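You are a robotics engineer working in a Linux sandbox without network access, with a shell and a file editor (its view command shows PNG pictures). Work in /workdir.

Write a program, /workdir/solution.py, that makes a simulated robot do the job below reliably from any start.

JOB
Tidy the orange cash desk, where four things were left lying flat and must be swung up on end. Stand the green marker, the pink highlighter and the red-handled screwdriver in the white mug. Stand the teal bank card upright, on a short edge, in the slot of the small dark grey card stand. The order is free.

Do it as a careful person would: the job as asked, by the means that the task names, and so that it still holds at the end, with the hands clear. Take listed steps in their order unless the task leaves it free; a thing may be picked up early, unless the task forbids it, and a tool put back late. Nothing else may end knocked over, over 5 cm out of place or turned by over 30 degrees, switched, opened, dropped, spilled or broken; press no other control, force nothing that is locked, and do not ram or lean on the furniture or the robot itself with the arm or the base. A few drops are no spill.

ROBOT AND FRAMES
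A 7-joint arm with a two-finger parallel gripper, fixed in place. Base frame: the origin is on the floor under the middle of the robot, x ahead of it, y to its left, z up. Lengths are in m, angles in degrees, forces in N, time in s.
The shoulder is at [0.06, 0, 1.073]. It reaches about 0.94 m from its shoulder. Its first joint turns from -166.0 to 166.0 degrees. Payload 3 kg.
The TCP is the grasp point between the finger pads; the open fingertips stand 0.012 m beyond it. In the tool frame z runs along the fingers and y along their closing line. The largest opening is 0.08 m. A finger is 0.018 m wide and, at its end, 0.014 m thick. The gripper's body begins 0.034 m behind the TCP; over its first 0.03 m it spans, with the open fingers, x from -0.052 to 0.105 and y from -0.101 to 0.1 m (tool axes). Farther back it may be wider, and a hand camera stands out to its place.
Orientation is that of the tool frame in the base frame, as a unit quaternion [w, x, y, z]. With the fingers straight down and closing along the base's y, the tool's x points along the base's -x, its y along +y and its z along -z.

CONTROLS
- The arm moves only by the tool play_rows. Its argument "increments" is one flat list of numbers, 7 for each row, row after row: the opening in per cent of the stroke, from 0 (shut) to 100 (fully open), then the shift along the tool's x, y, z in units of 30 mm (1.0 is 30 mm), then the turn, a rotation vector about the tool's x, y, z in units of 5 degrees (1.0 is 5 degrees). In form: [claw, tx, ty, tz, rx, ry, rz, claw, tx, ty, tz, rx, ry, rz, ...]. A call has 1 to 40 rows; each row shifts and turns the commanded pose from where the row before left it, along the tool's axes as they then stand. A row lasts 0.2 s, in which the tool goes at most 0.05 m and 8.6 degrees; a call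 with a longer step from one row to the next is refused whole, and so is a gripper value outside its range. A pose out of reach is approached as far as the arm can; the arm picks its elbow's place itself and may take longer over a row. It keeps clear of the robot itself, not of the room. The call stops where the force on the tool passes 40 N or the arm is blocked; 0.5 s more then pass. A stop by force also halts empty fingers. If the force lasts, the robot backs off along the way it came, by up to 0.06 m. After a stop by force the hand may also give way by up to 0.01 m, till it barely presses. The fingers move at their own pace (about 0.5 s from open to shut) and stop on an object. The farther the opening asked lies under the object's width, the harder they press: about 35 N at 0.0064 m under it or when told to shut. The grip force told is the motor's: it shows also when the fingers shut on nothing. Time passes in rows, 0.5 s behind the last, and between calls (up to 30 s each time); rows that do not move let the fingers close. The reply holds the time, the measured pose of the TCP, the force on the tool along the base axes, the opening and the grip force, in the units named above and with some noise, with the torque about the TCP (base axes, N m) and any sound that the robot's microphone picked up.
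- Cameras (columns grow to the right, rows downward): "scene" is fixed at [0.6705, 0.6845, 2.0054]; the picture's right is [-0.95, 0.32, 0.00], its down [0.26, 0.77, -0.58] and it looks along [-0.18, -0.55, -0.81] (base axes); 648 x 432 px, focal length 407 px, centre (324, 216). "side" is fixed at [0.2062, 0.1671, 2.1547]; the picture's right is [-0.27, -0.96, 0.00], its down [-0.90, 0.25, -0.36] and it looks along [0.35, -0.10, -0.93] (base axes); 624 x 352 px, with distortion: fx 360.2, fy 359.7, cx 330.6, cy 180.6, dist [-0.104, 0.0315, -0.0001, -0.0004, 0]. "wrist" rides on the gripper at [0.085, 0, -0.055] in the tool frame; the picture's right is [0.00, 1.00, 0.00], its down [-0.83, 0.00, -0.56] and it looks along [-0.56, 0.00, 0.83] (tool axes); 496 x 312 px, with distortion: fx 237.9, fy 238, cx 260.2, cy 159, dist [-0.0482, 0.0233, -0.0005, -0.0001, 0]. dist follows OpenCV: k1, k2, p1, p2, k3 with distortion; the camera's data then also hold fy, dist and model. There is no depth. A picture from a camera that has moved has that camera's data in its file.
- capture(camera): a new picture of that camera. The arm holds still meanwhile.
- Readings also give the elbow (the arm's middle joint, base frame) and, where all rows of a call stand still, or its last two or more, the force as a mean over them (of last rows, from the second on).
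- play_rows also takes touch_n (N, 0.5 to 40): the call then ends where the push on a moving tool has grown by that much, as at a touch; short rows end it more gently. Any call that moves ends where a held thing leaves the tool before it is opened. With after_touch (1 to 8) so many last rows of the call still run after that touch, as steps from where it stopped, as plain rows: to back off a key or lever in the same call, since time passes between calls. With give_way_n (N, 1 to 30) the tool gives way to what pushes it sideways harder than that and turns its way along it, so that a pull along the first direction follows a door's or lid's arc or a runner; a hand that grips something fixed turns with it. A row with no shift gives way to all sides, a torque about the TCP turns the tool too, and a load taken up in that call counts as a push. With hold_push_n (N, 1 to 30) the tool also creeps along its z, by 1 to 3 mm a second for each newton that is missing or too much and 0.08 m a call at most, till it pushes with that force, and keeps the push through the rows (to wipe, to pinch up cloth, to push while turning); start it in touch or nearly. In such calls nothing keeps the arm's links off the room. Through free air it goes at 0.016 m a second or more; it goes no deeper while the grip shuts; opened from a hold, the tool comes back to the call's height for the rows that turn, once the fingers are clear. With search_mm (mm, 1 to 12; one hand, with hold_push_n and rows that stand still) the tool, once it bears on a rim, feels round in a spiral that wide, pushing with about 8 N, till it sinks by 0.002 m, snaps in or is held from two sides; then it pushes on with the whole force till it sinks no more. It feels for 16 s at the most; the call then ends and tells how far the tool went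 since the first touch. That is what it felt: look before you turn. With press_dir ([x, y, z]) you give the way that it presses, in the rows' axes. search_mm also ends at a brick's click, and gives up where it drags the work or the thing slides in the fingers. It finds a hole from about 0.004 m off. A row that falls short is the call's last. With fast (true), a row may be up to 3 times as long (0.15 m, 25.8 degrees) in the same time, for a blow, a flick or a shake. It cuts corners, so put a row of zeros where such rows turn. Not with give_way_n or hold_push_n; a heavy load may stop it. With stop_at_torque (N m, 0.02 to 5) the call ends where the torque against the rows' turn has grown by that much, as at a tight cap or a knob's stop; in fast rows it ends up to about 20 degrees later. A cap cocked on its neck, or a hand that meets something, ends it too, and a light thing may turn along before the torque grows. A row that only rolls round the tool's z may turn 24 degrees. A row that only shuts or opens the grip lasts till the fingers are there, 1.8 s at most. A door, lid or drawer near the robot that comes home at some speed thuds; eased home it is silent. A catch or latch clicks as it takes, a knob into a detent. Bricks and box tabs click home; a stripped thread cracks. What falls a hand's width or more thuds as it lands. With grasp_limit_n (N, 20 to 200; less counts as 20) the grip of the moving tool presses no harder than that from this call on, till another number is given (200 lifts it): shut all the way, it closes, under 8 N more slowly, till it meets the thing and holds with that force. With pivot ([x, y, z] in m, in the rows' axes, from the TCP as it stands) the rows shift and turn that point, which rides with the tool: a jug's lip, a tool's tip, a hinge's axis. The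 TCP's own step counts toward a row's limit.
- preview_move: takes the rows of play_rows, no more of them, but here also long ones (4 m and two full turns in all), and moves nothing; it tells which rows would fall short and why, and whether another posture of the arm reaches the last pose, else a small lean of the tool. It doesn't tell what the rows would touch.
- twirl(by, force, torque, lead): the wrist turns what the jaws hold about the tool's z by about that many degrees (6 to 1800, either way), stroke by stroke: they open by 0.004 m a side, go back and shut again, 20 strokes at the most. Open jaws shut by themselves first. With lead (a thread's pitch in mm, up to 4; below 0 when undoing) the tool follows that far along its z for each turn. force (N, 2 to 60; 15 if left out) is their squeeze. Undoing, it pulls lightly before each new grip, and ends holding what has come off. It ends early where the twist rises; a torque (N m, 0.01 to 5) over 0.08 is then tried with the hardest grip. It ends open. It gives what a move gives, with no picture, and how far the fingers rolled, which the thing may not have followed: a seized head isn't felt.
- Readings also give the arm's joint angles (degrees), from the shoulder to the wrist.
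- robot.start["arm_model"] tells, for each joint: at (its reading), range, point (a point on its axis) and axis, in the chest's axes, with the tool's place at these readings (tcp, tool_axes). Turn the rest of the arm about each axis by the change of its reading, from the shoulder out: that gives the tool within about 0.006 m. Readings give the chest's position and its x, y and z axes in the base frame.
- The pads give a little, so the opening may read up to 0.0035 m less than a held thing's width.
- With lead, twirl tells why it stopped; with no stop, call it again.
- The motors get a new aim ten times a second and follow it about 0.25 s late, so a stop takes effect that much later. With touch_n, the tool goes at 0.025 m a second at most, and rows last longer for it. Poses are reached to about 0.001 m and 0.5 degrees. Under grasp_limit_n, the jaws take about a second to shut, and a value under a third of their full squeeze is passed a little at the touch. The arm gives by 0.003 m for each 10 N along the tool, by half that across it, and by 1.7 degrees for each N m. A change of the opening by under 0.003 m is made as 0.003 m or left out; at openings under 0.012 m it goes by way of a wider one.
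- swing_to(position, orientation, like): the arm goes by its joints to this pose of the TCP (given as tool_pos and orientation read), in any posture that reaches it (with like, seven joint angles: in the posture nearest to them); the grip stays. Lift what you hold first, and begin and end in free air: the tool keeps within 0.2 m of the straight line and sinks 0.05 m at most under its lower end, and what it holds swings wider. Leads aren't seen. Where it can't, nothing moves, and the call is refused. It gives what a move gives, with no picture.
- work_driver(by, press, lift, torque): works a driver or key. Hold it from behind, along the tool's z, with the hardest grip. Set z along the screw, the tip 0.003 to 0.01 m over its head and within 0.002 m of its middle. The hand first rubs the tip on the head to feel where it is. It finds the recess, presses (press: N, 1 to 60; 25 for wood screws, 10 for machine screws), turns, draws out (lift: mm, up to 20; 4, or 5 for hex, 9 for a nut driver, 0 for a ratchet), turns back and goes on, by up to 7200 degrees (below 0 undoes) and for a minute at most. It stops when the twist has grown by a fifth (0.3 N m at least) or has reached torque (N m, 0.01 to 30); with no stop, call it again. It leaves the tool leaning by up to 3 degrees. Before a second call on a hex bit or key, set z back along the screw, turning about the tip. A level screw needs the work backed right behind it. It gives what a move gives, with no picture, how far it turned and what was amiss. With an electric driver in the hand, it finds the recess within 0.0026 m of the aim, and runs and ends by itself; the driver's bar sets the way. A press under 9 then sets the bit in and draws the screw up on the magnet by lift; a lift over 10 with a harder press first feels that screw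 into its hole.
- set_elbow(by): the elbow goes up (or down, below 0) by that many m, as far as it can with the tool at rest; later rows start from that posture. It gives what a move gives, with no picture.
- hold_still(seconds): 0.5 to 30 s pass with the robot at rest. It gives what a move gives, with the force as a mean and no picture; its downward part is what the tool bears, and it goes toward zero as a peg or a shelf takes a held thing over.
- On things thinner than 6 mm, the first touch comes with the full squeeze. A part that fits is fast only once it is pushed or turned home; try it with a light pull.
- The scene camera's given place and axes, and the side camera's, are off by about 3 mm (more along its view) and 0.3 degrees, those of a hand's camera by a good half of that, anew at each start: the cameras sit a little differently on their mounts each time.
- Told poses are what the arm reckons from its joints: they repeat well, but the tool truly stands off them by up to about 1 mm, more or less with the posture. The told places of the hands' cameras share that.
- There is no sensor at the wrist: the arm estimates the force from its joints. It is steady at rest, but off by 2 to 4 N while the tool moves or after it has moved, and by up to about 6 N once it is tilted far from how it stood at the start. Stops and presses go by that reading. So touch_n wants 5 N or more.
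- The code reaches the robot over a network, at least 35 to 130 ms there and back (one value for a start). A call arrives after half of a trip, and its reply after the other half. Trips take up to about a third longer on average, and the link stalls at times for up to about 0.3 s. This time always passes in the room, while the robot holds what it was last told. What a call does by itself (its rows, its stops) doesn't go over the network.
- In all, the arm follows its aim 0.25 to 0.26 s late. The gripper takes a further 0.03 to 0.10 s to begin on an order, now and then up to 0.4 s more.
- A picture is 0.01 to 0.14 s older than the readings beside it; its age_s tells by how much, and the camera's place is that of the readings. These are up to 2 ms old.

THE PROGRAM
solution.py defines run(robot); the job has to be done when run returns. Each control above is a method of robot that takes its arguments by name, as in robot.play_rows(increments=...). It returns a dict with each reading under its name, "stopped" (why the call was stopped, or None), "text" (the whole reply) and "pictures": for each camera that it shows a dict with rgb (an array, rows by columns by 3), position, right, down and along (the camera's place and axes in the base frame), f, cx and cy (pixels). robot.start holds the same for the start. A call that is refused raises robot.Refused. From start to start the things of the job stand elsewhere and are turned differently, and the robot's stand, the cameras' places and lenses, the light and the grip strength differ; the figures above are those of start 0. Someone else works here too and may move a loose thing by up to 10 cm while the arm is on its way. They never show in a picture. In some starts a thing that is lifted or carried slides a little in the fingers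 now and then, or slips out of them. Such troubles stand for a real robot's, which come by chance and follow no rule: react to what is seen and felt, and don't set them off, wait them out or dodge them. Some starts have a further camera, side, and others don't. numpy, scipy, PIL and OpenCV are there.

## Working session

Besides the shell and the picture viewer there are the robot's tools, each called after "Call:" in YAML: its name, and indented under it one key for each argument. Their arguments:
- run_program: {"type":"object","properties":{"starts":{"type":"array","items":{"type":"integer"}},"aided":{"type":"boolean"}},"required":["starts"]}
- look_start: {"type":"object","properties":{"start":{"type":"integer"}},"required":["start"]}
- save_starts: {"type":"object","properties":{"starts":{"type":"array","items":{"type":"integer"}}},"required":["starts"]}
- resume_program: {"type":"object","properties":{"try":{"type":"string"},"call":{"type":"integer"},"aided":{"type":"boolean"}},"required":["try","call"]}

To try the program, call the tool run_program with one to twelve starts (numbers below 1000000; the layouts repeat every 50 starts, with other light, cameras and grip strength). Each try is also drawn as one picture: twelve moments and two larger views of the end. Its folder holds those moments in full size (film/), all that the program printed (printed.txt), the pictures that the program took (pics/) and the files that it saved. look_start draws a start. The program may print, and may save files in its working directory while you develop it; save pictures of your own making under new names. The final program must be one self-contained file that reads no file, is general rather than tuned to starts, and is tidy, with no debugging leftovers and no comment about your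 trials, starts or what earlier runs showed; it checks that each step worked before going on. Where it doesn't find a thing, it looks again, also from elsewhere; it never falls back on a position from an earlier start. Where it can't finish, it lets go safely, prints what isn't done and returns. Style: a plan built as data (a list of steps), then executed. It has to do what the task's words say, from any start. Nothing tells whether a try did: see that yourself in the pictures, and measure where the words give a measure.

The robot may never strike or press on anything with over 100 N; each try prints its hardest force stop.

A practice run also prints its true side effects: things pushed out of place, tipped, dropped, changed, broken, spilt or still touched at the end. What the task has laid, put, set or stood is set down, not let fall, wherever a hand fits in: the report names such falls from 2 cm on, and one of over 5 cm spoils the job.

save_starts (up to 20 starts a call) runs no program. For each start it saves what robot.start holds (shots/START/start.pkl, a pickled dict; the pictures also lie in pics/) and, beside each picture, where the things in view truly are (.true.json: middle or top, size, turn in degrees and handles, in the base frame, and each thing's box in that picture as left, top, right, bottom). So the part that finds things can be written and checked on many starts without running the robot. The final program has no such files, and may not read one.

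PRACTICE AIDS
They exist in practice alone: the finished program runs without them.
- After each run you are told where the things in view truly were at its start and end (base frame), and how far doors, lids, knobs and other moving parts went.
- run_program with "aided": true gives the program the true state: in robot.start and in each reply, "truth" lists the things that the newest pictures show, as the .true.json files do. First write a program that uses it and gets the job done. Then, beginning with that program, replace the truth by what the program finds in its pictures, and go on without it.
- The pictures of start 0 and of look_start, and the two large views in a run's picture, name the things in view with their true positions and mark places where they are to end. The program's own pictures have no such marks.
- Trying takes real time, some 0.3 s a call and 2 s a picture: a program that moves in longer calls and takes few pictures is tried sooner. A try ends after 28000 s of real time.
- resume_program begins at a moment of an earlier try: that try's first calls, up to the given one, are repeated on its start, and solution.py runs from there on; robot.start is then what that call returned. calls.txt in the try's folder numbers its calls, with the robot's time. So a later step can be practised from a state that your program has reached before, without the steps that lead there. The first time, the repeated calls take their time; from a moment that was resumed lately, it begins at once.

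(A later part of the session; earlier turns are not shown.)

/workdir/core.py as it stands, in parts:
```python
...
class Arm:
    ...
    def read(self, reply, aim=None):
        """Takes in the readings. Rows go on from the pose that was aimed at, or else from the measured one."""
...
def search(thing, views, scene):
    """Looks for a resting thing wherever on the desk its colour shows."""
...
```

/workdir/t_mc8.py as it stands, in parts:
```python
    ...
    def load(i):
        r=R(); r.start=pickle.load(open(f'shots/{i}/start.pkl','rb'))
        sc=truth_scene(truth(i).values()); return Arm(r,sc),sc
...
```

```bash
cd /workdir && grep -E "RAKE|touch|stop|setback|Error" runs/042_start22/out.txt; grep -B8 -A6 "40 N" runs/041_start79/out.txt | cut -c1-200; grep -E " 2(6[0-9]|7[0-5])\.[0-9] s" runs/041_start79/calls.txt; grep -E "^[0-9]+s|found" runs/041_start77/out.txt | cut -c1-90 | sed -n 1,60p
```

```text
RAKE pink end 1.0 fw -0.88 pad-side 0.0 expected 0.028 24 got 0.028 36
RAKE green end 1.0 fw -0.90 pad-side 0.0 expected 0.028 21 got 0.072 17
RAKE red end -1.0 fw -0.85 pad-side 0.0 expected 0.027 20 got 0.041 5
RAKE pink end 1.0 fw -0.67 pad-side 0.6 expected 0.028 24 got 0.024 37
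    touch [-43.3  -7.3   0.6]
    touch [-38.3  -6.7   0.3]
    touch [-18.   -3.3  -0.7]
    touch [-9.7 -1.3 -0.6]
RAKE green end -1.0 fw -0.76 pad-side 0.0 expected 0.028 21 got 0.042 8
RAKE red end -1.0 fw -0.66 pad-side 0.1 expected 0.027 20 got 0.034 15
RAKE pink end 1.0 fw -0.44 pad-side 0.9 expected 0.028 24 got 0.007 49
    touch [-36.6  -1.5   0.1]
    touch [-23.6  -0.3   0.4]
    touch [-21.2  -0.8  -0.3]
RAKE green end -1.0 fw -0.48 pad-side 0.1 expected 0.028 21 got 0.023 7
RAKE red end 1.0 fw -0.59 pad-side 0.4 expected 0.027 20 got 0.009 33
    in mug pink err [ 1  2 -1] lean 4.0 [1.116, 1.24]
    in mug green err [ 0  3 -2] lean 9.0 [1.116, 1.254]
    in mug red err [ 6  0 -4] lean 21.0 [1.115, 1.259]
238s cpu48 p65 locate teal
    found card stand [ 0.123 -0.372  0.   ] err [0 1 0]
247s cpu49 p68 slide_over_edge teal
    found teal bank card [0.057 0.118 0.   ] err [0 1 0]
    scoop [0.014 0.108] [ 0. 36.] -1.0
    [stop] play_rows stopped in row 4: the force on the tool passed its limit at 40 N (the readings are from af [0.385, 0.3357, 1.1247] [-0.7, -1.2, 1.6] 269.9
    found teal bank card [0.055 0.118 0.   ] err [0 1 0]
    found teal bank card [0.015 0.11  0.   ] err [-2  1  0]
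300s cpu59 p78 scoop_up teal
    scoop [0.016 0.11 ] [ 0. 36.] -1.0
320s cpu60 p82 square_up teal
    touch [-0.4 -0.  18.3]
167 261.4 s swing_to
168 261.5 s capture
169 261.6 s capture
170 264.6 s play_rows
171 264.8 s capture
172 267.2 s play_rows
173 268.6 s play_rows
174 269.9 s play_rows
175 271.3 s play_rows
176 273.1 s play_rows
177 275.2 s play_rows
178 275.3 s capture
0s cpu0 p0 survey 
25s cpu21 p9 locate pink
    found white mug [0.48  0.131 0.   ] err [0 2 0]
    found pink highlighter [ 0.402 -0.1    0.008] err [-1  2  0]
47s cpu23 p14 pick_up pink
63s cpu25 p17 locate pink
    found white mug [0.482 0.129 0.   ] err [2 0 0]
    found pink highlighter [ 0.395 -0.193  0.008] err [0 0 0]
74s cpu27 p22 pick_up pink
88s cpu29 p25 stand_in_mug pink
117s cpu33 p34 check_mug pink
    found white mug [0.482 0.127 0.   ] err [ 2 -1  0]
125s cpu35 p36 locate green
    found white mug [0.483 0.127 0.   ] err [2 0 0]
    found green marker [ 0.05  -0.084  0.009] err [0 1 0]
134s cpu36 p41 pick_up green
149s cpu38 p44 stand_in_mug green
190s cpu42 p53 check_mug green
    found white mug [0.483 0.126 0.   ] err [ 2 -1  0]
200s cpu44 p55 locate red
    found white mug [0.482 0.127 0.   ] err [2 0 0]
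    found red-handled screwdriver [ 0.227 -0.123  0.007] err [-2 -1  0]
212s cpu46 p60 pick_up red
228s cpu48 p63 stand_in_mug red
260s cpu51 p71 check_mug red
    found white mug [0.48  0.129 0.   ] err [0 1 0]
268s cpu54 p73 locate teal
    found card stand [ 0.119 -0.371  0.   ] err [-1  1  0]
277s cpu54 p76 slide_over_edge teal
    found teal bank card [0.055 0.118 0.   ] err [-1  0  0]
    found teal bank card [0.028 0.112 0.   ] err [-2  0  0]
    found teal bank card [0.023 0.112 0.   ] err [-2  1  0]
    found teal bank card [0.024 0.112 0.   ] err [-2  1  0]
    found teal bank card [0.019 0.11  0.   ] err [-2  0  0]
    found teal bank card [0.014 0.109 0.   ] err [-2  1  0]
    found teal bank card [0.016 0.235 0.   ] err [-2  0  0]
    found teal bank card [0.016 0.239 0.   ] err [-2  1  0]
    found teal bank card [0.013 0.256 0.   ] err [-2  0  0]
454s cpu85 p110 scoop_up teal
477s cpu85 p114 square_up teal
512s cpu86 p117 stand_in_slot teal
536s cpu87 p118 check_slot teal
544s cpu87 p120 check_all cool
    found white mug [0.484 0.128 0.   ] err [2 0 0]
```

```bash
cd /workdir && python3 - <<'EOF'
import glob,re
for f in sorted(glob.glob('runs/039*/out.txt')+glob.glob('runs/04[01]*/out.txt')):
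    t=open(f).read(); m=re.search(r'slide_over_edge teal\n(.*?)\n\d+s cpu',t,re.S)
    if m:
        xs=re.findall(r'found teal bank card \[ ?([-\d.]+) +([-\d.]+)',m.group(1)); sc=re.findall(r'scoop \[ ?([-\d.]+) +([-\d.]+)',m.group(1))
        print(f[5:16],sc,' '.join(f'{a},{b}' for a,b in xs[1:]))
EOF
python3 - <<'EOF'
import pickle,numpy as np
L=pickle.load(open('/workdir/runs/041_start77/log.pkl','rb'))
np.set_printoptions(precision=3,suppress=True)
for k in range(76,110):
    e=L[k]
    if e['cam']=='wrist' and e['tool'][0][2]<1.2: print(k,e['tool'][0],e['tool'][1][:,2],e['tool'][1][:,0],np.degrees(e['q']).round())
EOF
sed -n '/ 29[0-9]\.[0-9] s/,/ 33[0-9]\.[0-9] s/p' runs/041_start77/calls.txt | tr '\n' ';'
```

```text
039_start52 [('0.014', '0.233')] 
039_start54 [('0.014', '0.083')] 0.015,0.084
039_start55 [('0.014', '0.233')] 0.017,0.227
039_start57 [('0.014', '0.108')] 0.013,0.11
039_start58 [('0.014', '0.058')] 0.015,0.059
039_start59 [('0.014', '0.333')] 0.013,0.33
039_start61 [('0.014', '0.108')] 0.014,0.108
039_start63 [('0.014', '0.083')] 0.013,0.083
039_start65 [('0.014', '0.183')] 0.015,0.179
039_start66 [('0.014', '0.083')] 0.014,0.084
040_start21 [('0.014', '0.108')] 0.014,0.108
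040_start30 [('0.014', '0.083')] 0.014,0.085
040_start52 [('0.014', '0.358')] 0.016,0.355
040_start58 [('0.014', '0.083')] 0.015,0.085
040_start59 [('0.014', '0.158')] 0.018,0.156 0.015,0.157
040_start68 [('0.014', '0.083')] 0.014,0.083
040_start69 [('0.014', '0.083')] 0.015,0.083
040_start70 [('0.014', '0.083')] 0.014,0.084
040_start71 [('0.014', '0.158')] 0.02,0.153 0.014,0.158
040_start73 [('0.014', '0.083')] 
041_start69 [('0.014', '0.083')] 0.013,0.084
041_start70 [('0.014', '0.108')] 0.015,0.109 0.014,0.108 0.015,0.108
041_start72 [('0.014', '0.058')] 0.014,0.06
041_start74 [('0.014', '0.183')] 0.016,0.182
041_start75 [('0.014', '0.108')] 0.014,0.108
041_start76 [('0.014', '0.083')] 0.014,0.083
041_start77 [('0.014', '0.108'), ('0.014', '0.258')] 0.028,0.112 0.023,0.112 0.024,0.112 0.019,0.11 0.014,0.109 0.016,0.235 0.016,0.239 0.013,0.256
041_start78 [('0.014', '0.058')] 0.014,0.059
041_start79 [('0.014', '0.108')] 0.055,0.118 0.015,0.11
041_start80 [('0.014', '0.083')] 0.016,0.084
79 [0.386 0.334 1.151] [-0.204 -0.037 -0.978] [-0.961 -0.184  0.208] [ 17. -11.  24. 117.  11.  84.  27.]
83 [0.356 0.33  1.15 ] [-0.176  0.021 -0.984] [-0.976  0.122  0.178] [ 23. -18.  20. 124.  14.  80.  45.]
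87 [0.352 0.33  1.151] [-0.139  0.018 -0.99 ] [-0.979  0.149  0.14 ] [ 22. -20.  21. 125.  13.  79.  47.]
91 [0.352 0.329 1.15 ] [-0.199  0.    -0.98 ] [-0.98   0.004  0.199] [ 18. -18.  24. 123.  15.  83.  37.]
95 [0.348 0.327 1.151] [-0.191  0.004 -0.982] [-0.981  0.026  0.191] [ 32. -18.  12. 124.  11.  81.  42.]
99 [0.342 0.327 1.151] [-0.14   0.022 -0.99 ] [-0.98   0.14   0.142] [ 45. -20.   1. 127.   7.  78.  52.]
104 [0.345 0.45  1.152] [-0.191 -0.015 -0.982] [-0.979 -0.071  0.191] [ 57.  -1.  -3. 106.   8.  82.  49.]
108 [0.344 0.457 1.15 ] [-0.149  0.036 -0.988] [-0.966  0.209  0.153] [ 54.  -2.   1. 109.   8.  77.  65.]
190 292.5 s swing_to;191 292.6 s capture;192 292.7 s capture;193 295.6 s play_rows;194 295.7 s capture;195 298.1 s play_rows;196 299.5 s play_rows;197 303.5 s play_rows;198 304.9 s play_rows;199 306.7 s play_rows;200 309.0 s play_rows;201 309.1 s capture;202 314.0 s swing_to;203 314.1 s capture;204 314.2 s capture;205 317.1 s play_rows;206 317.2 s capture;207 319.6 s play_rows;208 321.0 s play_rows;209 323.0 s play_rows;210 324.4 s play_rows;211 326.1 s play_rows;212 327.6 s swing_to;213 327.7 s capture;214 331.2 s swing_to;
```

```bash
cd /workdir && ls && cat build.sh && wc -l src/*.py && cat src/h_job.py
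```

```text
base.py
brief.sh
build.sh
camlib.py
case72.pkl
cases
core.py
core_old.py
deskf.py
devrake.py
devtruth.py
devwrap.py
e1.py
e2.py
e3.py
e4.py
e5.py
e6.py
e7.py
edit.py
exp1.py
exp2.py
exp3.py
kin.py
lib.py
lp.py
mont.py
pics
runs
shots
solution.py
src
src_bak1
src_bak2
src_bak3
start0
summ.py
t_72.py
t_bias.py
t_c8.py
t_cal.py
t_card.py
t_col.py
t_d8.py
t_edge.py
t_far.py
t_fing.py
t_hand.py
t_hand2.py
t_handle.py
t_handle2.py
t_im3.py
t_inmug.py
t_inmug2.py
t_lean.py
t_log.py
t_mc.py
t_mc2.py
t_mc3.py
t_mc4.py
t_mc5.py
t_mc6.py
t_mc7.py
t_mc8.py
t_mug.py
t_mv.py
t_over.py
t_p17.py
t_p6.py
t_plan.py
t_plan2.py
t_s8.py
t_slip.py
t_spike.py
t_term.py
t_vis.py
t_vis2.py
v
#!/bin/sh
cd /workdir
cat src/[a-h]_*.py > core.py
if [ "$1" = final ]; then cp core.py solution.py; else cat core.py devtruth.py devwrap.py > solution.py; fi
python3 -m pyflakes core.py 2>/dev/null; python3 -c "import core"; wc -l core.py
  140 src/a_geometry.py
  107 src/b_kinematics.py
  295 src/c_things.py
  245 src/d_arm.py
  400 src/e_vision.py
  177 src/f_sticks.py
  201 src/g_card.py
  322 src/h_job.py
 1887 total
# ---------------------------------------------------------------- the steps

class Job:
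    """Each step checks its own outcome and raises a Setback where that is not as it should be."""

    def __init__(self, robot):
        self.scene = Scene()
        self.arm = Arm(robot, self.scene)
        self.eyes = Eyes(robot, self.arm, self.scene)

    def survey(self, desk):
        self.eyes.calibrate()
        self.eyes.survey()
        if TERMINAL not in self.scene or SIGN not in self.scene:
            raise Setback(f"cannot make out all that is on the {desk.name}")

    def locate(self, thing):
        """Notes what was moved meanwhile, then measures where the thing is to go and where it lies."""
        self.eyes.moved_things()
        if thing is CARD:
            self.eyes.find(STAND)
            if CARD not in self.scene:
                self.eyes.look_at_slot()
        else:
            self.eyes.look_into_mug()
            if thing not in self.scene.standing:
                self.eyes.find(thing)

    def grasp(self, stick, grasp, posture):
        arm = self.arm
        arm.grip(stick_opening(stick))
        self.come_down(stick, grasp, posture)
        arm.grip(0)
        if abs(arm.width - 2 * stick.radius + 0.001) > 0.0045:
            arm.grip(stick_opening(stick))
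            raise Setback(f"the fingers missed the {stick.name}")
        arm.take(stick, grasp.inverse().then(self.scene[stick]))
        arm.back_out()
        self.need_load(stick)

    def come_down(self, thing, goal, posture):
        """Brings the hand down to a lying thing, making sure on the way that nothing was moved."""
        arm = self.arm
        arm.swing(posture)
        self.need_all_in_place()
        if thing is CARD and self.scene.propped(thing):
            arm.feel(goal)
            if norm(arm.tool.p - goal.p) < 0.03:
                return
        elif arm.feel(goal.moved(0.025 * UP)):
            self.eyes.confirm(thing)
            if arm.feel(goal):
                return
        raise Setback(f"something is in the way above the {thing.name}")

    def need_all_in_place(self):
        for thing in self.eyes.moved_things():
            raise Setback(f"the {thing.name} was moved")

    def need_load(self, thing):
        if self.arm.load is not thing:
            raise Setback(f"the {thing.name} slipped out of the fingers")

    def push(self, stick):
        arm = self.arm
        start, stop, posture = plan_push(arm, self.scene, stick)
        arm.grip(0)
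        arm.swing(posture)
        self.need_all_in_place()
        if arm.feel(start):
            arm.feel(stop)
        arm.haven = arm.tool.moved(0.06 * UP + 0.004 * unit(start.p - stop.p))
        arm.back_out()

    def pick_up(self, stick):
        """Takes the stick by one end. Where it lies too awkwardly for that, it is first brought to a better place."""
        for _ in range(4):
            pick = plan_end_pick(self.arm, self.scene, stick)
            if pick:
                return self.grasp(stick, *pick)
            pick = plan_any_pick(self.arm, self.scene, stick, self.scene[stick])
            if pick:
                self.grasp(stick, *pick)
                self.set_down()
            else:
                self.push(stick)
            self.eyes.find(stick)
        raise Setback(f"found no way to take the {stick.name} to the mug")

    def set_down(self):
        """Sets what the hand holds down on a free part of the desk."""
        arm = self.arm
        spot, posture = (plan_squaring if arm.load is CARD else plan_laying)(arm, self.scene)
        arm.swing(posture)
        arm.feel(spot)
        if arm.load:
            arm.release(0.03)
        arm.back_out()

    def stand_in_mug(self, stick):
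        arm, scene = self.arm, self.scene
        self.need_all_in_place()
        for _ in range(3):
            chain, cost = mug_seats(arm, scene, stick, arm.hold.pick(None).pick([0] * 3000))
            best, posture = arm.choose(chain, cost, 1, f"stand the {stick.name} in the mug")
            arm.swing(posture)
            self.need_load(stick)
            if not self.eyes.stick_has_slid():
                break
        _, entry, seat, clear = (poses.pick(best) for poses in chain)
        for goal, slack in ((entry, 0.006), (seat.moved(-0.005 * UP), 0.022)):
            self.need_load(stick)
            arm.feel(goal, 0.55 * slack)
            self.need_all_in_place()
            if norm(arm.tool.p - goal.p) > slack:
                raise Setback(f"the {stick.name} met something on its way into the mug")
        # Resting against the rim already, it does not topple and skid when it is let go.
        arm.move(arm.aim.moved(flat(seat.p - arm.tool.p)))
        self.need_load(stick)
        arm.release(stick_opening(stick))
        scene.standing.add(stick)
        arm.haven = clear
        arm.back_out(arm.aim.ahead(-0.025))

    def check_mug(self, stick):
        self.eyes.look_into_mug()
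        if stick not in self.scene.standing:
            raise Setback(f"the {stick.name} does not stand in the mug")

    def slide_over_edge(self, card):
        """Slides the card under the fingertips until one end sticks out over the desk's edge."""
        arm, scene, tried = self.arm, self.scene, []
        arm.grip(DRAG_OPENING)
        for attempt in range(15):
            view = self.eyes.find(card)
            if attempt % 5 == 0:
                place, skew = scoop_site(arm, scene, tried)
                tried.append(place)
            self.eyes.measure_edge(view, scene.edges().pick(place))
            edge = scene.edges().pick(place)
            goal = overhanging(edge, skew)
            scene[card] = lying_cards(scene[card].p, bearing(goal.R[:, 2]) - turn_to(scene[card], goal))
            inward, along, _ = (scene[card].p - goal.p) @ edge.R
            if -0.004 < inward < 0.0025 and abs(along) < 0.008 and goal.angle_to(scene[card]) < 0.07:
                return
            press, stop, posture = plan_drag(arm, scene, goal)
            self.come_down(card, press.moved(0.002 * UP), posture)
            arm.drag(press, stop)
        raise Setback("the card does not follow the fingers")

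    def scoop_up(self, card):
        """Slips one finger under the card's free end, raises that end till it lies along the pads, and grips."""
        arm, scene = self.arm, self.scene
        lying = scene[card]
        _, pitch, side, posture = plan_scoop(arm, scene, lying.pick(None), np.zeros(1))
        _, under, _, taken = scoop_chain(lying, pitch, side)
        opening = scoop_opening(pitch)
        arm.grip(opening)
        arm.swing(posture)
        self.need_all_in_place()
        if not arm.feel(under, 0.005):
            raise Setback("the fingers met something at the desk's edge")
        arm.haven = taken
        arm.move(*[scoop_pose(lying, pitch, side, raised, opening) for raised in np.linspace(0, pitch, 7)], pace=0.004)
        narrowing = [*np.arange(opening, 0.012, -0.004), 0.012, 0]
        arm.follow([(scoop_pose(lying, pitch, side, pitch, width), width) for width in narrowing], 0.003)
        arm.grip(0)
        arm.take(card, Pose((CARD_LENGTH / 2 - 0.003) * UP, np.eye(3)))
        arm.move(taken, pace=0.01)
        views = self.eyes.fixed_views()
        held = fit(card, views, arm.tool.then(arm.hold).ahead(-0.005), (0.003, 0.003, 0.006), shifted)
        left = fit(card, views, lying, (0.003, 0.003, 0.05))
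        if left.score > card.sure and evidence(card, views, left.pose) > evidence(card, views, held.pose) + 0.2:
            arm.load, scene[card] = None, left.pose
            arm.grip(opening)
            raise Setback("the card stayed on the desk")

    def square_up(self, card):
        """Carries the card low to near the stand, lets it settle on its edge there, grips it anew and measures it."""
        arm = self.arm
        spot, posture = plan_squaring(arm, self.scene)
        way, first_posture = plan_low_carry(arm, self.scene, spot, posture)
        arm.swing(first_posture)
        self.need_all_in_place()
        if not arm.glide(way):
            arm.swing(posture)
        arm.feel(spot, 0.02)
        self.need_load(card)
        if norm(arm.tool.p - spot.p) > CARD_LENGTH + FINGERTIP - CARD_HOLD:
            raise Setback("the card did not come down on the desk")
        arm.grip(0.012)
        arm.feel(spot)
        arm.grip(0)
        arm.move(spot.moved(0.015 * UP), pace=0.005)
        arm.hold = self.eyes.measure_hold()
        if not arm.hold or arm.width < 0.0005:
            arm.load = None
            arm.feel(spot)
            arm.grip(0.03)
            raise Setback("the card is not in the fingers")
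        arm.back_out()

    def stand_in_slot(self, card):
        arm, scene = self.arm, self.scene
        way = corner_first(self.find_slot(), arm.hold)
        arm.haven = way[-1].ahead(-0.035)
        arm.back_out(arm.aim.moved(0.015 * UP))
        if not arm.feel(way[0]):
            raise Setback("the card met something above the slot")
        slip = arm.settle(way[0], CARD_HOLD * UP + CARD_WIDTH / 2 * X)
        for pose in (*way[1:], way[-1].ahead(0.024)):
            if not arm.feel(pose.moved(slip), 0.005):
                break
        self.need_load(card)
        if arm.tool.ahead(CARD_HOLD).p[2] > SLOT_FLOOR + 0.014:
            raise Setback("the card did not go down the slot")
        arm.release(0.03)
        scene.standing.add(card)
        arm.haven = arm.aim.ahead(-0.07)
        arm.back_out()

    def find_slot(self):
        """Brings the card just beside the slot and measures that: z is down, x along it as the tool's."""
        arm, scene = self.arm, self.scene
        for _ in range(3):
            yaw = bearing(arm.tool.R[:, 0])
            yaw += wrap(bearing(scene[STAND].R[:, 0]) - yaw, np.pi)
            beside = upright_tool(scene[STAND].p + (STAND_HEIGHT + 0.008) * UP + 0.008 * heading(yaw + np.pi / 2), yaw)
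            chain = [pose.pick(None) for pose in (beside.moved(0.015 * UP), beside.moved(-0.04 * UP))]
            arm.swing(arm.choose(chain, np.zeros(1), 30, "reach the stand")[1])
            arm.feel(beside)
            self.need_load(CARD)
            expected, sighting = scene[STAND], search_slot(self.eyes.view(), scene[STAND])
            if sighting.score > SLOT.sure:
                scene[STAND] = sighting.pose
                yaw += wrap(bearing(sighting.pose.R[:, 0]) - yaw, np.pi)
                if norm(sighting.pose.p - expected.p) < 0.004:
                    return Pose(sighting.pose.p + STAND_HEIGHT * UP, axes_from(-UP, heading(yaw)))
            arm.back_out()
            if sighting.score <= SLOT.sure:
                self.eyes.find(STAND)
        raise Setback("cannot see the slot")

    def check_slot(self, card):
        self.eyes.look_at_slot()
        if card not in self.scene.standing:
            raise Setback("the card does not stand in the slot")

    def check_all(self, _):
        """A last look into the mug, which leaves the hand clear of everything."""
        self.eyes.moved_things()
        self.eyes.look_into_mug()

    def recover(self, let_go):
        """Backs out to free air. A load is then set down, or with a stick in hand the mug is measured anew."""
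        self.arm.back_out()
        if self.arm.load and let_go:
            self.set_down()
        elif self.arm.load in STICKS:
            self.eyes.look_into_mug()


# ---------------------------------------------------------------- the plan

MOST_SETBACKS = 7


class Step(NamedTuple):
    action: Callable
    thing: Thing
    loaded: bool = False
    check: bool = False


def make_plan(things):
    plan = []
    for thing in things:
        if thing is CARD:
            plan += [Step(Job.locate, CARD), Step(Job.slide_over_edge, CARD), Step(Job.scoop_up, CARD),
                     Step(Job.square_up, CARD, loaded=True), Step(Job.stand_in_slot, CARD, loaded=True),
                     Step(Job.check_slot, CARD, check=True)]
        else:
            plan += [Step(Job.locate, thing), Step(Job.pick_up, thing), Step(Job.stand_in_mug, thing, loaded=True),
                     Step(Job.check_mug, thing, check=True)]
    return plan + [Step(Job.check_all, MUG)]


def execute(plan, job, troubles):
    """Runs the steps. After a setback a thing's steps start over, or go on from the carry while it is still held."""
    setbacks, at = Counter(), 0
    while at < len(plan):
        step = plan[at]
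        at += 1
        if setbacks[step.thing] == MOST_SETBACKS or (step.thing in job.scene.standing and not step.check):
            continue
        try:
            if job.arm.load and not step.loaded:
                job.set_down()
            step.action(job, step.thing)
        except troubles as trouble:
            print(f"{step.thing.name}, {step.action.__name__}: {trouble}")
            setbacks[step.thing] += 1
            try:
                regrasp = step.thing in STICKS and (setbacks[step.thing] % 3 == 0 or not step.loaded)
                job.recover(let_go=regrasp or setbacks[step.thing] == MOST_SETBACKS)
            except troubles as further:
                print(f"while backing out: {further}")
            held = job.arm.load is step.thing
            at = next(i for i, other in enumerate(plan) if other.thing is step.thing and other.loaded == held)


def run(robot):
    job, things = Job(robot), [*STICKS, CARD]
    plan = [Step(Job.survey, DESK)] + make_plan(things)
    for _ in range(2):
        execute(plan, job, (Setback, robot.Refused))
        left = [thing for thing in things if thing not in job.scene.standing]
        if not left:
            print("All four things stand where they should.")
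            return
        plan = make_plan(left)
    print("Not done: " + ", ".join(thing.name for thing in left))
```

```bash
cd /workdir && cat src/d_arm.py src/g_card.py; cat edit.py brief.sh
```

```text
# ---------------------------------------------------------------- moving the arm

class Options(NamedTuple):
    """Ways to go through a chain of poses: the candidate each belongs to, its first and last posture, its cost."""
    index: np.ndarray
    first: np.ndarray
    last: np.ndarray
    cost: np.ndarray


def travel(a, b):
    """The cost of going from one posture to another."""
    return ((a - b) ** 2 * (0.3, 0.2, 0.3, 0.1, 0.12, 0.1, 0.06)).sum(-1)


class Arm:
    """Moves the robot. `hold` is the load's pose in the tool frame; `haven` is a free pose straight back from here."""

    def __init__(self, robot, scene):
        self.robot, self.scene, self.model = robot, scene, Kinematics(robot.start)
        self.opening = STROKE
        self.load = self.hold = None
        self.read(robot.start)
        self.haven = self.tool

    def read(self, reply, aim=None):
        """Takes in the readings. Rows go on from the pose that was aimed at, or else from the measured one."""
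        self.tool = Pose(np.array(reply["tool_pos"]), Rotation.from_quat(np.roll(reply["orientation"], -1)).as_matrix())
        self.q = np.radians(reply["joint angles"])
        self.width, self.stopped = reply["gripper_width"], reply.get("stopped")
        if "left the tool" in (self.stopped or "") or (self.load in STICKS and self.width < 0.003):
            self.load = None
        arrived = (aim is not None and not self.stopped
                   and norm(self.tool.p - aim.p) < 0.004 and self.tool.angle_to(aim) < 0.04)
        self.aim = aim if arrived else self.tool
        return arrived

    def follow(self, path, pace=0.02, **guards):
        """Goes along (pose, opening) pairs, by `pace` metres a row at most, and tells whether it arrived."""
        rows, here = [], self.aim
        for goal, self.opening in path:
            start = here
            count = int(np.ceil(max(norm(goal.p - start.p) / pace, start.angle_to(goal) / min(0.13, 15 * pace), 1e-9)))
            for share in np.arange(1, count + 1) / count:
                there = start.towards(goal, share)
                step = here.inverse().then(there)
                spin = Rotation.from_matrix(step.R).as_rotvec(degrees=True)
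                rows.append([100 * self.opening / STROKE, *step.p / 0.03, *spin / 5])
                here = there
        for first in range(0, len(rows), 40):
            reply = self.robot.play_rows(increments=np.ravel(rows[first:first + 40]).tolist(), **guards)
            if reply["stopped"]:
                break
        return self.read(reply, here)

    def move(self, *poses, pace=0.02, **guards):
        if not self.follow([(pose, self.opening) for pose in poses], pace, **guards):
            raise Setback(f"the hand did not get where it should ({self.stopped or 'it fell short'})")

    def feel(self, goal, slack=0.004):
        """Goes slowly till it touches; tells whether it came within `slack`. An early touch has to be felt twice."""
        last_touch = None
        while True:
            self.follow([(goal, self.opening)], 0.003, touch_n=5.5)
            near = norm(self.tool.p - goal.p) < slack
            if near or not self.stopped or (last_touch is not None and last_touch - norm(self.tool.p - goal.p) < 0.003):
                return near
            last_touch = norm(self.tool.p - goal.p)

    def back_out(self, *via):
        """Goes to the haven, which it need not meet exactly."""
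        if norm(self.tool.p - self.haven.p) > 0.003:
            self.follow([(pose, self.opening) for pose in (*via, self.haven)], 0.008)
        if norm(self.tool.p - self.haven.p) > 0.02:
            raise Setback(f"the hand could not back out ({self.stopped or 'it fell short'})")

    def grip(self, opening):
        self.follow([(self.aim, opening)])

    def settle(self, pose, point):
        """Brings a point of the tool exactly to its place in the pose, and gives the shift of the aim that took."""
        shift = np.zeros(3)
        for _ in range(4):
            self.move(pose.moved(shift + 0.003 * UP), pose.moved(shift), pace=0.003)
            miss = flat(pose.place(point) - self.tool.place(point))[0]
            if norm(miss) < 0.0005:
                break
            shift += 0.8 * miss
        return shift + 0.2 * miss

    def drag(self, press, stop):
        """Bears lightly on the desk from one pose to the other, and lifts off again."""
        self.follow([(self.aim, self.opening)] * 4, hold_push_n=5)
        self.aim = press
        self.follow([(pose, self.opening) for pose in (press, press, stop)], 0.003, hold_push_n=5)
        self.aim = self.tool
        self.follow([(self.tool.moved(0.012 * UP), self.opening)], 0.004)
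        self.aim = self.tool
        self.haven = self.tool.moved(0.05 * UP)
        self.follow([(self.haven, self.opening)], 0.01)

    def take(self, thing, hold):
        self.load, self.hold = thing, hold
        del self.scene[thing]

    def release(self, opening):
        self.scene[self.load], self.load = self.tool.then(self.hold), None
        self.grip(opening)

    def hand_room(self, tools):
        """How far the hand and its load keep from everything at these poses."""
        solids = self.scene.solids()
        least = gap(solids, tools.place(hand_points(self.opening)))
        if self.load:
            centres, radius = self.load.balls()
            least = np.minimum(least, gap(solids + MAST, tools.then(self.hold).place(centres), radius))
        return least

    def clearance(self, q):
        return np.minimum(self.model.link_gap(q, self.scene.solids()), self.hand_room(self.model.forward(q)[0]))

    def options(self, chain, usable, tries=1):
        """Postures for the usable candidates of a chain of batched poses, which the tool passes in straight moves."""
        index = np.repeat(np.flatnonzero(usable), tries)
        q = self.model.seeds(chain[0].p[index])
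        q[RANDOM.random(len(q)) < 0.2] = self.q
        solids, first, cost = self.scene.solids(), None, np.zeros(len(q))
        for poses in chain:
            after, ok = self.model.inverse(poses.pick(index), q)
            room = self.model.link_gap(after, solids)
            ok &= room > 0.012
            if first is None:
                first = after
            else:
                ok &= np.abs(after - q).max(1, initial=0) < 0.7
            cost = np.maximum(cost, self.model.strain(after) + 30 * np.maximum(0, 0.04 - room))
            index, q, first, cost = index[ok], after[ok], first[ok], cost[ok]
        return Options(index, first, q, cost)

    def choose(self, chain, cost, tries=1, purpose="get there"):
        """The cheapest candidate that the arm can go through, and the posture in which it begins."""
        found = self.options(chain, np.isfinite(cost), tries)
        if not len(found.index):
            raise Setback(f"found no way to {purpose}")
        best = np.argmin(found.cost + cost[found.index] + travel(found.first, self.q))
        return found.index[best], found.first[best]

    def arches(self, straight):
        """Bends of a route's three inner knots that keep the tool over the line between its ends, at many heights."""
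        tools = self.model.forward(straight)[0]
        lifts, knots = grid(np.arange(0, 0.15, 0.015), (1, 2, 3)).T
        knots = knots.astype(int)
        places = np.linspace(tools.p[0], tools.p[-1], 5)[knots] + np.outer(lifts, UP)
        return (self.model.inverse(Pose(places, tools.R[knots]), straight[knots])[0] - straight[knots]).reshape(-1, 21)

    def route(self, goal):
        """Postures that lead to the goal through free air, with any load kept low and well over the desk."""
        shares = np.linspace(0, 1, 5)[:, None]
        straight = self.q + shares * (goal - self.q)
        count = 4 * int(2 + np.abs(goal - self.q).max() * 1.5) + 1
        blend = np.maximum(0, 1 - 4 * np.abs(np.linspace(0, 1, count)[:, None] - shares.T))
        berth, ends = 0.035 if self.load is CARD else 0.05, self.clearance(np.array([self.q, goal]))
        places = self.model.forward(np.array([self.q, goal]))[0].p

        def bent(bends):
            return np.clip(straight + np.pad(bends.reshape(-1, 3, 7), ((0, 0), (1, 1), (0, 0))),
                           np.minimum(self.model.low, straight), np.maximum(self.model.high, straight))

        def judge(bends):
            q = (blend @ bent(bends)).reshape(-1, 7)
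            tools = self.model.forward(q)[0]
            track = tools.p.reshape(-1, count, 3)
            wanted = np.minimum(berth, (ends + 0.2 * norm(track[:, :, None] - places)).min(2))
            lack = (wanted - self.clearance(q).reshape(-1, count)).max(1)
            cost = 150 * np.maximum(0, lack) + norm(np.diff(track, axis=1)).sum(1) + 0.03 * (bends ** 2).sum(1)
            if self.load:
                carried = tools.then(self.hold).p.reshape(-1, count, 3)
                cost += (6 * np.maximum(0, 0.16 - self.scene.inland(carried)) + 2 * carried[..., 2]).mean(1)
            return cost, lack

        trials = np.vstack([np.zeros((1, 21)), *(self.arches(straight) if self.load else ())])
        for attempt, spread in enumerate((0.3, 0.2, 0.1, 0.5, 0.3, 0.2, 0.1, 0.5, 0.3, 0.1, 0.1)):
            costs, lacks = judge(trials)
            best, lack = trials[[costs.argmin()]], lacks[costs.argmin()]
            if lack < 0.008 and (attempt >= 3 or not self.load):
                break
            bends = RANDOM.normal(size=(30, 1, 7)) * [[0.75], [1], [0.75]] + 0.3 * RANDOM.normal(size=(30, 3, 7))
            bends = spread * RANDOM.random((30, 1)) * bends.reshape(30, 21)
            trials = np.vstack([best, 0.8 * best, 0.6 * best, best + bends])
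        if lack > 0.02:
            raise Setback("found no free way for the arm")
        knots = bent(best)[0]
        return knots[1:] if best.any() else knots[-1:]

    def swing(self, goal):
        """Goes by the joints to a posture."""
        knots = [self.q, *self.route(goal)]
        for start, stop in zip(knots, knots[1:]):
            (self.carry if self.load else self.stroke)(start, stop)

    def glide(self, poses):
        """Takes the tool slowly through free poses, with the elbow left to itself, and tells whether it arrived."""
        load = self.load
        arrived = self.follow([(pose, self.opening) for pose in poses])
        self.haven = self.aim
        if self.load is not load or "force" in (self.stopped or ""):
            raise Setback(f"the move was cut short ({self.stopped or 'the fingers are empty'})")
        return arrived

    def trace(self, start, stop):
        """Glides along the tool's track in a swing from one posture to the next."""
        steps = 2 + int(np.abs(stop - start).max() / 0.3)
        tools = self.model.forward(np.linspace(start, stop, steps + 1)[1:])[0]
        return self.glide([tools.pick(i) for i in range(steps)])

    def carry(self, start, stop):
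        """Takes the load slowly from one posture to the next, and brings the elbow back in line as it strays."""
        knots = np.linspace(start, stop, 2 + int(np.abs(stop - start).max() / 0.45))
        for here, there in zip(knots, knots[1:]):
            if not self.trace(here, there) or np.abs(self.q - there).max() > 0.08:
                self.stroke(self.q, there)

    def stroke(self, start, stop):
        """Swings from one posture to the next; a swing that is wide, or is refused, is made in two halves."""
        # With the upper arm upright two joints share one axis, so that a swing has no definite end posture.
        if abs(stop[1]) < 0.1 and self.trace(start, stop):
            return
        aim, span = self.model.forward(stop)[0].pick(0), np.degrees(np.abs(stop - start).max())
        if span < 55:
            try:
                reply = self.robot.swing_to(position=aim.p.tolist(), like=np.degrees(stop).tolist(),
                                            orientation=np.roll(Rotation.from_matrix(aim.R).as_quat(), 1).tolist())
            except self.robot.Refused:
                if span < 5:
                    raise
            else:
                arrived = self.read(reply, aim)
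                self.haven = self.aim
                if not arrived:
                    raise Setback(f"the arm did not finish its swing ({self.stopped or 'it fell short'})")
                return
        self.stroke(start, (start + stop) / 2)
        self.stroke((start + stop) / 2, stop)


# ---------------------------------------------------------------- planning for the card

OVERHANG = 0.029
DRAG_OPENING = 0.014
SCOOP_DEPTH = 0.022
CARD_HOLD = 0.065
LOW_CARRY = 0.04


def lying_cards(centres, yaws):
    return Pose(flat(centres) + (DESK_TOP + 0.0005) * UP, axes_from(heading(yaws), heading(yaws + np.pi / 2)))


def overhanging(edges, skew):
    """Cards that lie part way over these places of the edge, with their z inward."""
    inward = edges.R[..., 0]
    return lying_cards(edges.p + (CARD_LENGTH / 2 - OVERHANG) * inward, bearing(inward) + skew)


def turn_to(card, sites):
    """The least turn that lines a lying card up with the sites."""
    return wrap(bearing(sites.R[..., 2]) - bearing(card.R[:, 2]), np.pi)


def scoop_opening(pitch):
    """An opening that lets the upper fingertip pass over the card."""
    return (0.013 + SCOOP_DEPTH * np.sin(pitch)) / np.cos(pitch)


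def scoop_pose(cards, pitch, side, raised, opening):
    """The pitched tool with its lower pad under the card's free end, which is raised about the other end."""
    pitch, side, raised, opening = (np.asarray(value)[..., None] for value in (pitch, side, raised, opening))
    inward = cards.R[..., 2]
    along, normal = np.cos(pitch) * inward - np.sin(pitch) * UP, np.sin(pitch) * inward + np.cos(pitch) * UP
    free_end = cards.p + CARD_LENGTH * ((0.5 - np.cos(raised)) * inward + np.sin(raised) * UP)
    return Pose(free_end + opening / 2 * normal + (SCOOP_DEPTH - FINGERTIP) * along,
                axes_from(along, side * cards.R[..., 0]))


def scoop_chain(cards, pitch, side):
    """The tool before the card, round its free end, with that end raised, and with the card taken in over the desk."""
    under = scoop_pose(cards, pitch, side, -0.035, scoop_opening(pitch))
    raised = scoop_pose(cards, pitch, side, pitch, 0)
    return [under.moved(-0.04 * cards.R[..., 2]), under, raised, raised.moved(0.06 * cards.R[..., 2] + 0.05 * UP)]


def plan_scoop(arm, scene, cards, cost):
    """Of these cards lying over the edge, the best to scoop, with the pitch, the camera's side and the posture."""
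    index, pitch, side = grid(np.arange(len(cost)), np.radians([24, 30, 36, 42, 48]), (-1, 1)).T
    index = index.astype(int)
    chain = scoop_chain(cards.pick(index), pitch, side)
    points, solids = hand_points(0.04), scene.solids(but=[CARD])
    room = np.minimum.reduce([gap(solids, poses.place(points[40:])) for poses in chain])
    outline = cards.pick(index).place(grid((-0.027, 0, 0.027), [0.005], np.linspace(-0.04, 0.09, 6)))
    free = (room > 0.007) & (gap(scene.solids(but=[CARD, DESK]), outline) > 0.005)
    cost = np.where(free, cost[index] + 4 * (pitch - 0.4) ** 2 + 50 * np.maximum(0, 0.02 - room), np.inf)
    best, posture = arm.choose(chain, cost, 1 + 1200 // max(30, free.sum()), "scoop up the card")
    return index[best], pitch[best], side[best], posture


class Lanes:
    """The shortest ways for the card over the desk to one goal; narrow and distant stretches count for more."""

    def __init__(self, arm, scene, goal):
        spots = scene[DESK].place(DESK.spots(0.02))
        space = gap(scene.solids(but=[CARD, DESK]), spots[:, None] + 0.005 * UP)
        room, far = np.minimum(space, scene.inland(spots) + 0.03), norm(flat(spots - arm.model.shoulder))
        toll = 1 + 3 * ramp(room, 0.08, 0.03) + 50 * ramp(room, 0.03, 0) + 10 * ramp(far, 0.78, 0.88)
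        self.tree = cKDTree(spots)
        a, b = self.tree.query_pairs(0.046, output_type="ndarray").T
        links = csr_matrix((norm(spots[a] - spots[b]) * (toll[a] + toll[b]) / 2, (a, b)), (len(spots), len(spots)))
        self.lengths, self.onward = dijkstra(links, False, self.tree.query(goal)[1], return_predecessors=True)

    def length_from(self, places):
        return self.lengths[self.tree.query(places)[1]]

    def way_from(self, place):
        way = [self.tree.query(place)[1]]
        while self.onward[way[-1]] >= 0:
            way.append(self.onward[way[-1]])
        return self.tree.data[way]


def slide_ends(card, sites):
    """The states of the card where it lies and at the sites, each a place and a yaw."""
    start = np.append(card.p, bearing(card.R[:, 2]))
    return start, np.concatenate([sites.p, (start[3] + turn_to(card, sites))[..., None]], -1)


def slides(start, stop, steps):
    """The card's poses on straight slides between states."""
    states = start + np.linspace(0, 1, steps)[:, None, None] * (stop - start)
    return lying_cards(states[..., :3], states[..., 3])


def judge_slides(start, stop, solids):
    """The card's room along the slides, and by how much they turn it more than it will follow in so short a way."""
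    outline = grid(np.linspace(-0.5, 0.5, 3) * CARD_WIDTH, [0.005], np.linspace(-0.5, 0.5, 4) * CARD_LENGTH)
    change = stop - start
    excess = np.maximum(0, np.abs(change[:, 3]) - 10 * norm(change[:, :3]) - 0.03)
    return gap(solids, slides(start, stop, 12).place(outline)), excess


def scoop_site(arm, scene, given_up):
    """Over which place of the edge the card should lie to be scooped, and how far askew."""
    card, edges, others = scene[CARD], scene.edges(), scene.solids(but=[CARD, DESK])
    ways = 2 * norm(edges.p - card.p) + Lanes(arm, scene, card.p).length_from(edges.p) ** 2
    for place in given_up:
        ways += 2 * ramp(norm(edges.p - edges.p[place]), 0.12, 0)
    place, skew = grid(np.arange(len(ways)), np.radians([-20, -10, 0, 10, 20])).T
    place = place.astype(int)
    sites = overhanging(edges.pick(place), skew)
    space = judge_slides(*slide_ends(card, sites), others)[0]
    cost = ways[place] + np.abs(skew) + 0.2 * np.abs(turn_to(card, sites))
    cost += ramp(space[-1], 0.045, 0.005) + ramp(space[1:].min(0), 0.004, -0.005)
    best = plan_scoop(arm, scene, sites, cost)[0]
    return place[best], skew[best]


def plan_drag(arm, scene, site):
    """Tool poses that slide the card under the fingertips to the site, or a good part of the way, and the posture."""
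    card, others = scene[CARD], scene.solids(but=[CARD, DESK])
    start, goal = slide_ends(card, site)
    stops = start + RANDOM.normal(size=(3000, 4)) * (0.15, 0.15, 0, 0.7) * RANDOM.random((3000, 1))
    stops[:200] = goal
    space, excess = judge_slides(start, stops, others)
    later_space, later_excess = judge_slides(stops, goal, others)
    length, short = norm((stops - start) * (1, 1, 0, 0.06)), (stops != goal).any(1)
    rest = Lanes(arm, scene, site.p).length_from(stops[:, :3]) + 0.06 * np.abs(goal[3] - stops[:, 3])
    cost = 4 * length + 10 * rest + 15 * excess + short * (1.5 + 8 * later_excess + 2 * (later_space.min(0) < 0.006))
    usable = space.min(0) > np.minimum(0.004, space[0] - 0.001)
    usable &= ~short | ((scene.inland(stops[:, :3]) > 0.02) & (length > 0.03))
    propped = scene.propped(CARD)
    if propped:
        # It is drawn off by the shortest way and by its far end, so as not to take along what it rests on.
        cost += 100 * length + 10 * (space[-1] < 0.005)
    stops, cost, short, count = stops[usable], cost[usable], short[usable], usable.sum()

    # The hand always leans a little, so that the fingertips bear on one edge and not flat.
    tilt, yaw = RANDOM.uniform((-0.16, -np.pi), (0.36, np.pi), (count, 2)).T
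    tilt += 0.14 * np.sign(tilt)
    off_centre = RANDOM.uniform(-1, 1, (count, 3)) * (0.01, 0, 0.022) * (short & (RANDOM.random(count) < 0.5))[:, None]
    axes = axes_from(-UP, heading(start[3] + yaw)) @ turn(Y, tilt)
    tip = FINGERTIP * axes[..., 2] - FINGER_HALF_WIDTH * np.sign(tilt)[:, None] * axes[..., 0]
    press = Pose(card.place(off_centre + 0.006 * UP) - tip, axes)
    tools = slides(start, stops, 7).then(card.inverse().then(press))
    room = gap(others, tools.place(hand_points(DRAG_OPENING))).min(0)
    cost += 2 * tilt ** 2 + 0.3 * np.sin(yaw) ** 2 + 60 * np.maximum(0, 0.015 - room)
    cost += -50 * gap(others, (press.p + tip)[:, None]) if propped else 20 * norm(off_centre)
    chain = [press.moved(0.06 * UP), press, tools.pick(2), tools.pick(4), tools.pick(6)]
    best, posture = arm.choose(chain, np.where(room > 0.004, cost, np.inf), 2, "slide the card")
    return press.pick(best), tools.pick((6, best)), posture


def upright_tool(place, yaw):
    """The tool pointing down, holding an upright card whose lower edge has its middle at this place."""
    return Pose(place + CARD_HOLD * UP, axes_from(-UP, heading(yaw)))


def plan_squaring(arm, scene):
    """A tool pose that stands the card on bare desk near the stand, turned as it will go in, and the posture."""
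    stand, count = scene[STAND], 300
    yaw = bearing(stand.R[:, 0]) + np.pi * RANDOM.integers(2, size=count)
    spots = stand.p + RANDOM.uniform(0.05, 0.25, (count, 1)) * heading(RANDOM.uniform(-np.pi, np.pi, count))
    tools, others = upright_tool(spots, yaw), scene.solids(but=[DESK])
    seated = upright_tool(np.tile(stand.p + STAND_BASE * UP, (count, 1)), yaw)
    bare = gap(others, tools.place(grid(np.linspace(-0.09, 0.04, 6), [0], [CARD_HOLD - 0.005])))
    room, room_at_slot = (gap(others, poses.place(hand_points(0.03))) for poses in (tools, seated))
    free = (room > 0.02) & (bare > 0.02) & (scene.inland(spots) > 0.07)
    cost = (4 * norm(spots - stand.p) + 20 * np.maximum(0, 0.04 - bare)
            + 10 * np.maximum(0, 0.11 - scene.inland(spots)) + 300 * np.maximum(0, 0.015 - room_at_slot))
    chain = [tools.moved(LOW_CARRY * UP), tools, seated.moved(0.06 * UP), seated]
    best, posture = arm.choose(chain, np.where(free, cost, np.inf), 6, "bring the card to its stand")
    return tools.pick(best), posture


def plan_low_carry(arm, scene, spot, posture):
    """Tool poses that lead the upright card round the things to above its spot, and the posture to begin in."""
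    here = arm.tool.then(arm.hold).p
    places = Lanes(arm, scene, spot.p).way_from(here)[:-1]
    way = [spot.moved(LOW_CARRY * UP)]
    for place in places[::-1]:
        if norm(flat(place - here)) < 0.07 or scene.inland(place) < 0.04:
            break
        tool = way[0].moved(flat(place - way[0].p))
        earlier, reached = arm.model.inverse(tool, posture)
        if not reached[0] or arm.clearance(earlier)[0] < 0.01:
            break
        way, posture = [tool, *way], earlier[0]
    return way, posture


def corner_first(slot, hold):
    """Tool poses that dip the card's camera-side corner into the slot, run it to the slot's end and right the card."""
    corner = hold.then(Pose(np.array([CARD_WIDTH / 2, 0, CARD_LENGTH / 2]), np.eye(3)))
    end = slot.moved(SLOT_LENGTH / 2 * slot.R[:, 0])
    stages = ((0.007, -0.004, 10), (0.007, 0.004, 10), (0.0003, 0.004, 10), (0.0003, 0.007, 2), (0.001, 0.009, 0))
    return [end.then(Pose(np.array([-short, 0, depth]), turn(Y, -np.radians(tilt)))).then(corner.inverse())
            for short, depth, tilt in stages]


def sub(p,pairs):
    s=open(p).read()
    for old,new in pairs:
        assert s.count(old)==1,(p,old)
        s=s.replace(old,new)
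    open(p,'w').write(s)
def between(p,a,b):
    s=open(p).read(); return s[s.index(a):s.index(b)]
#!/bin/sh
for d in "$@"; do echo "== $d"; grep -vE "^[0-9]+s cpu|^    (found|in mug|in hand|grasp|touch|scoop|slot|edge|\[[ -]*[0-9])" $d/out.txt | grep -v "hand off\] \[.* -[12][0-9]\.\] 0.00[01]" | cut -c1-170; done
```

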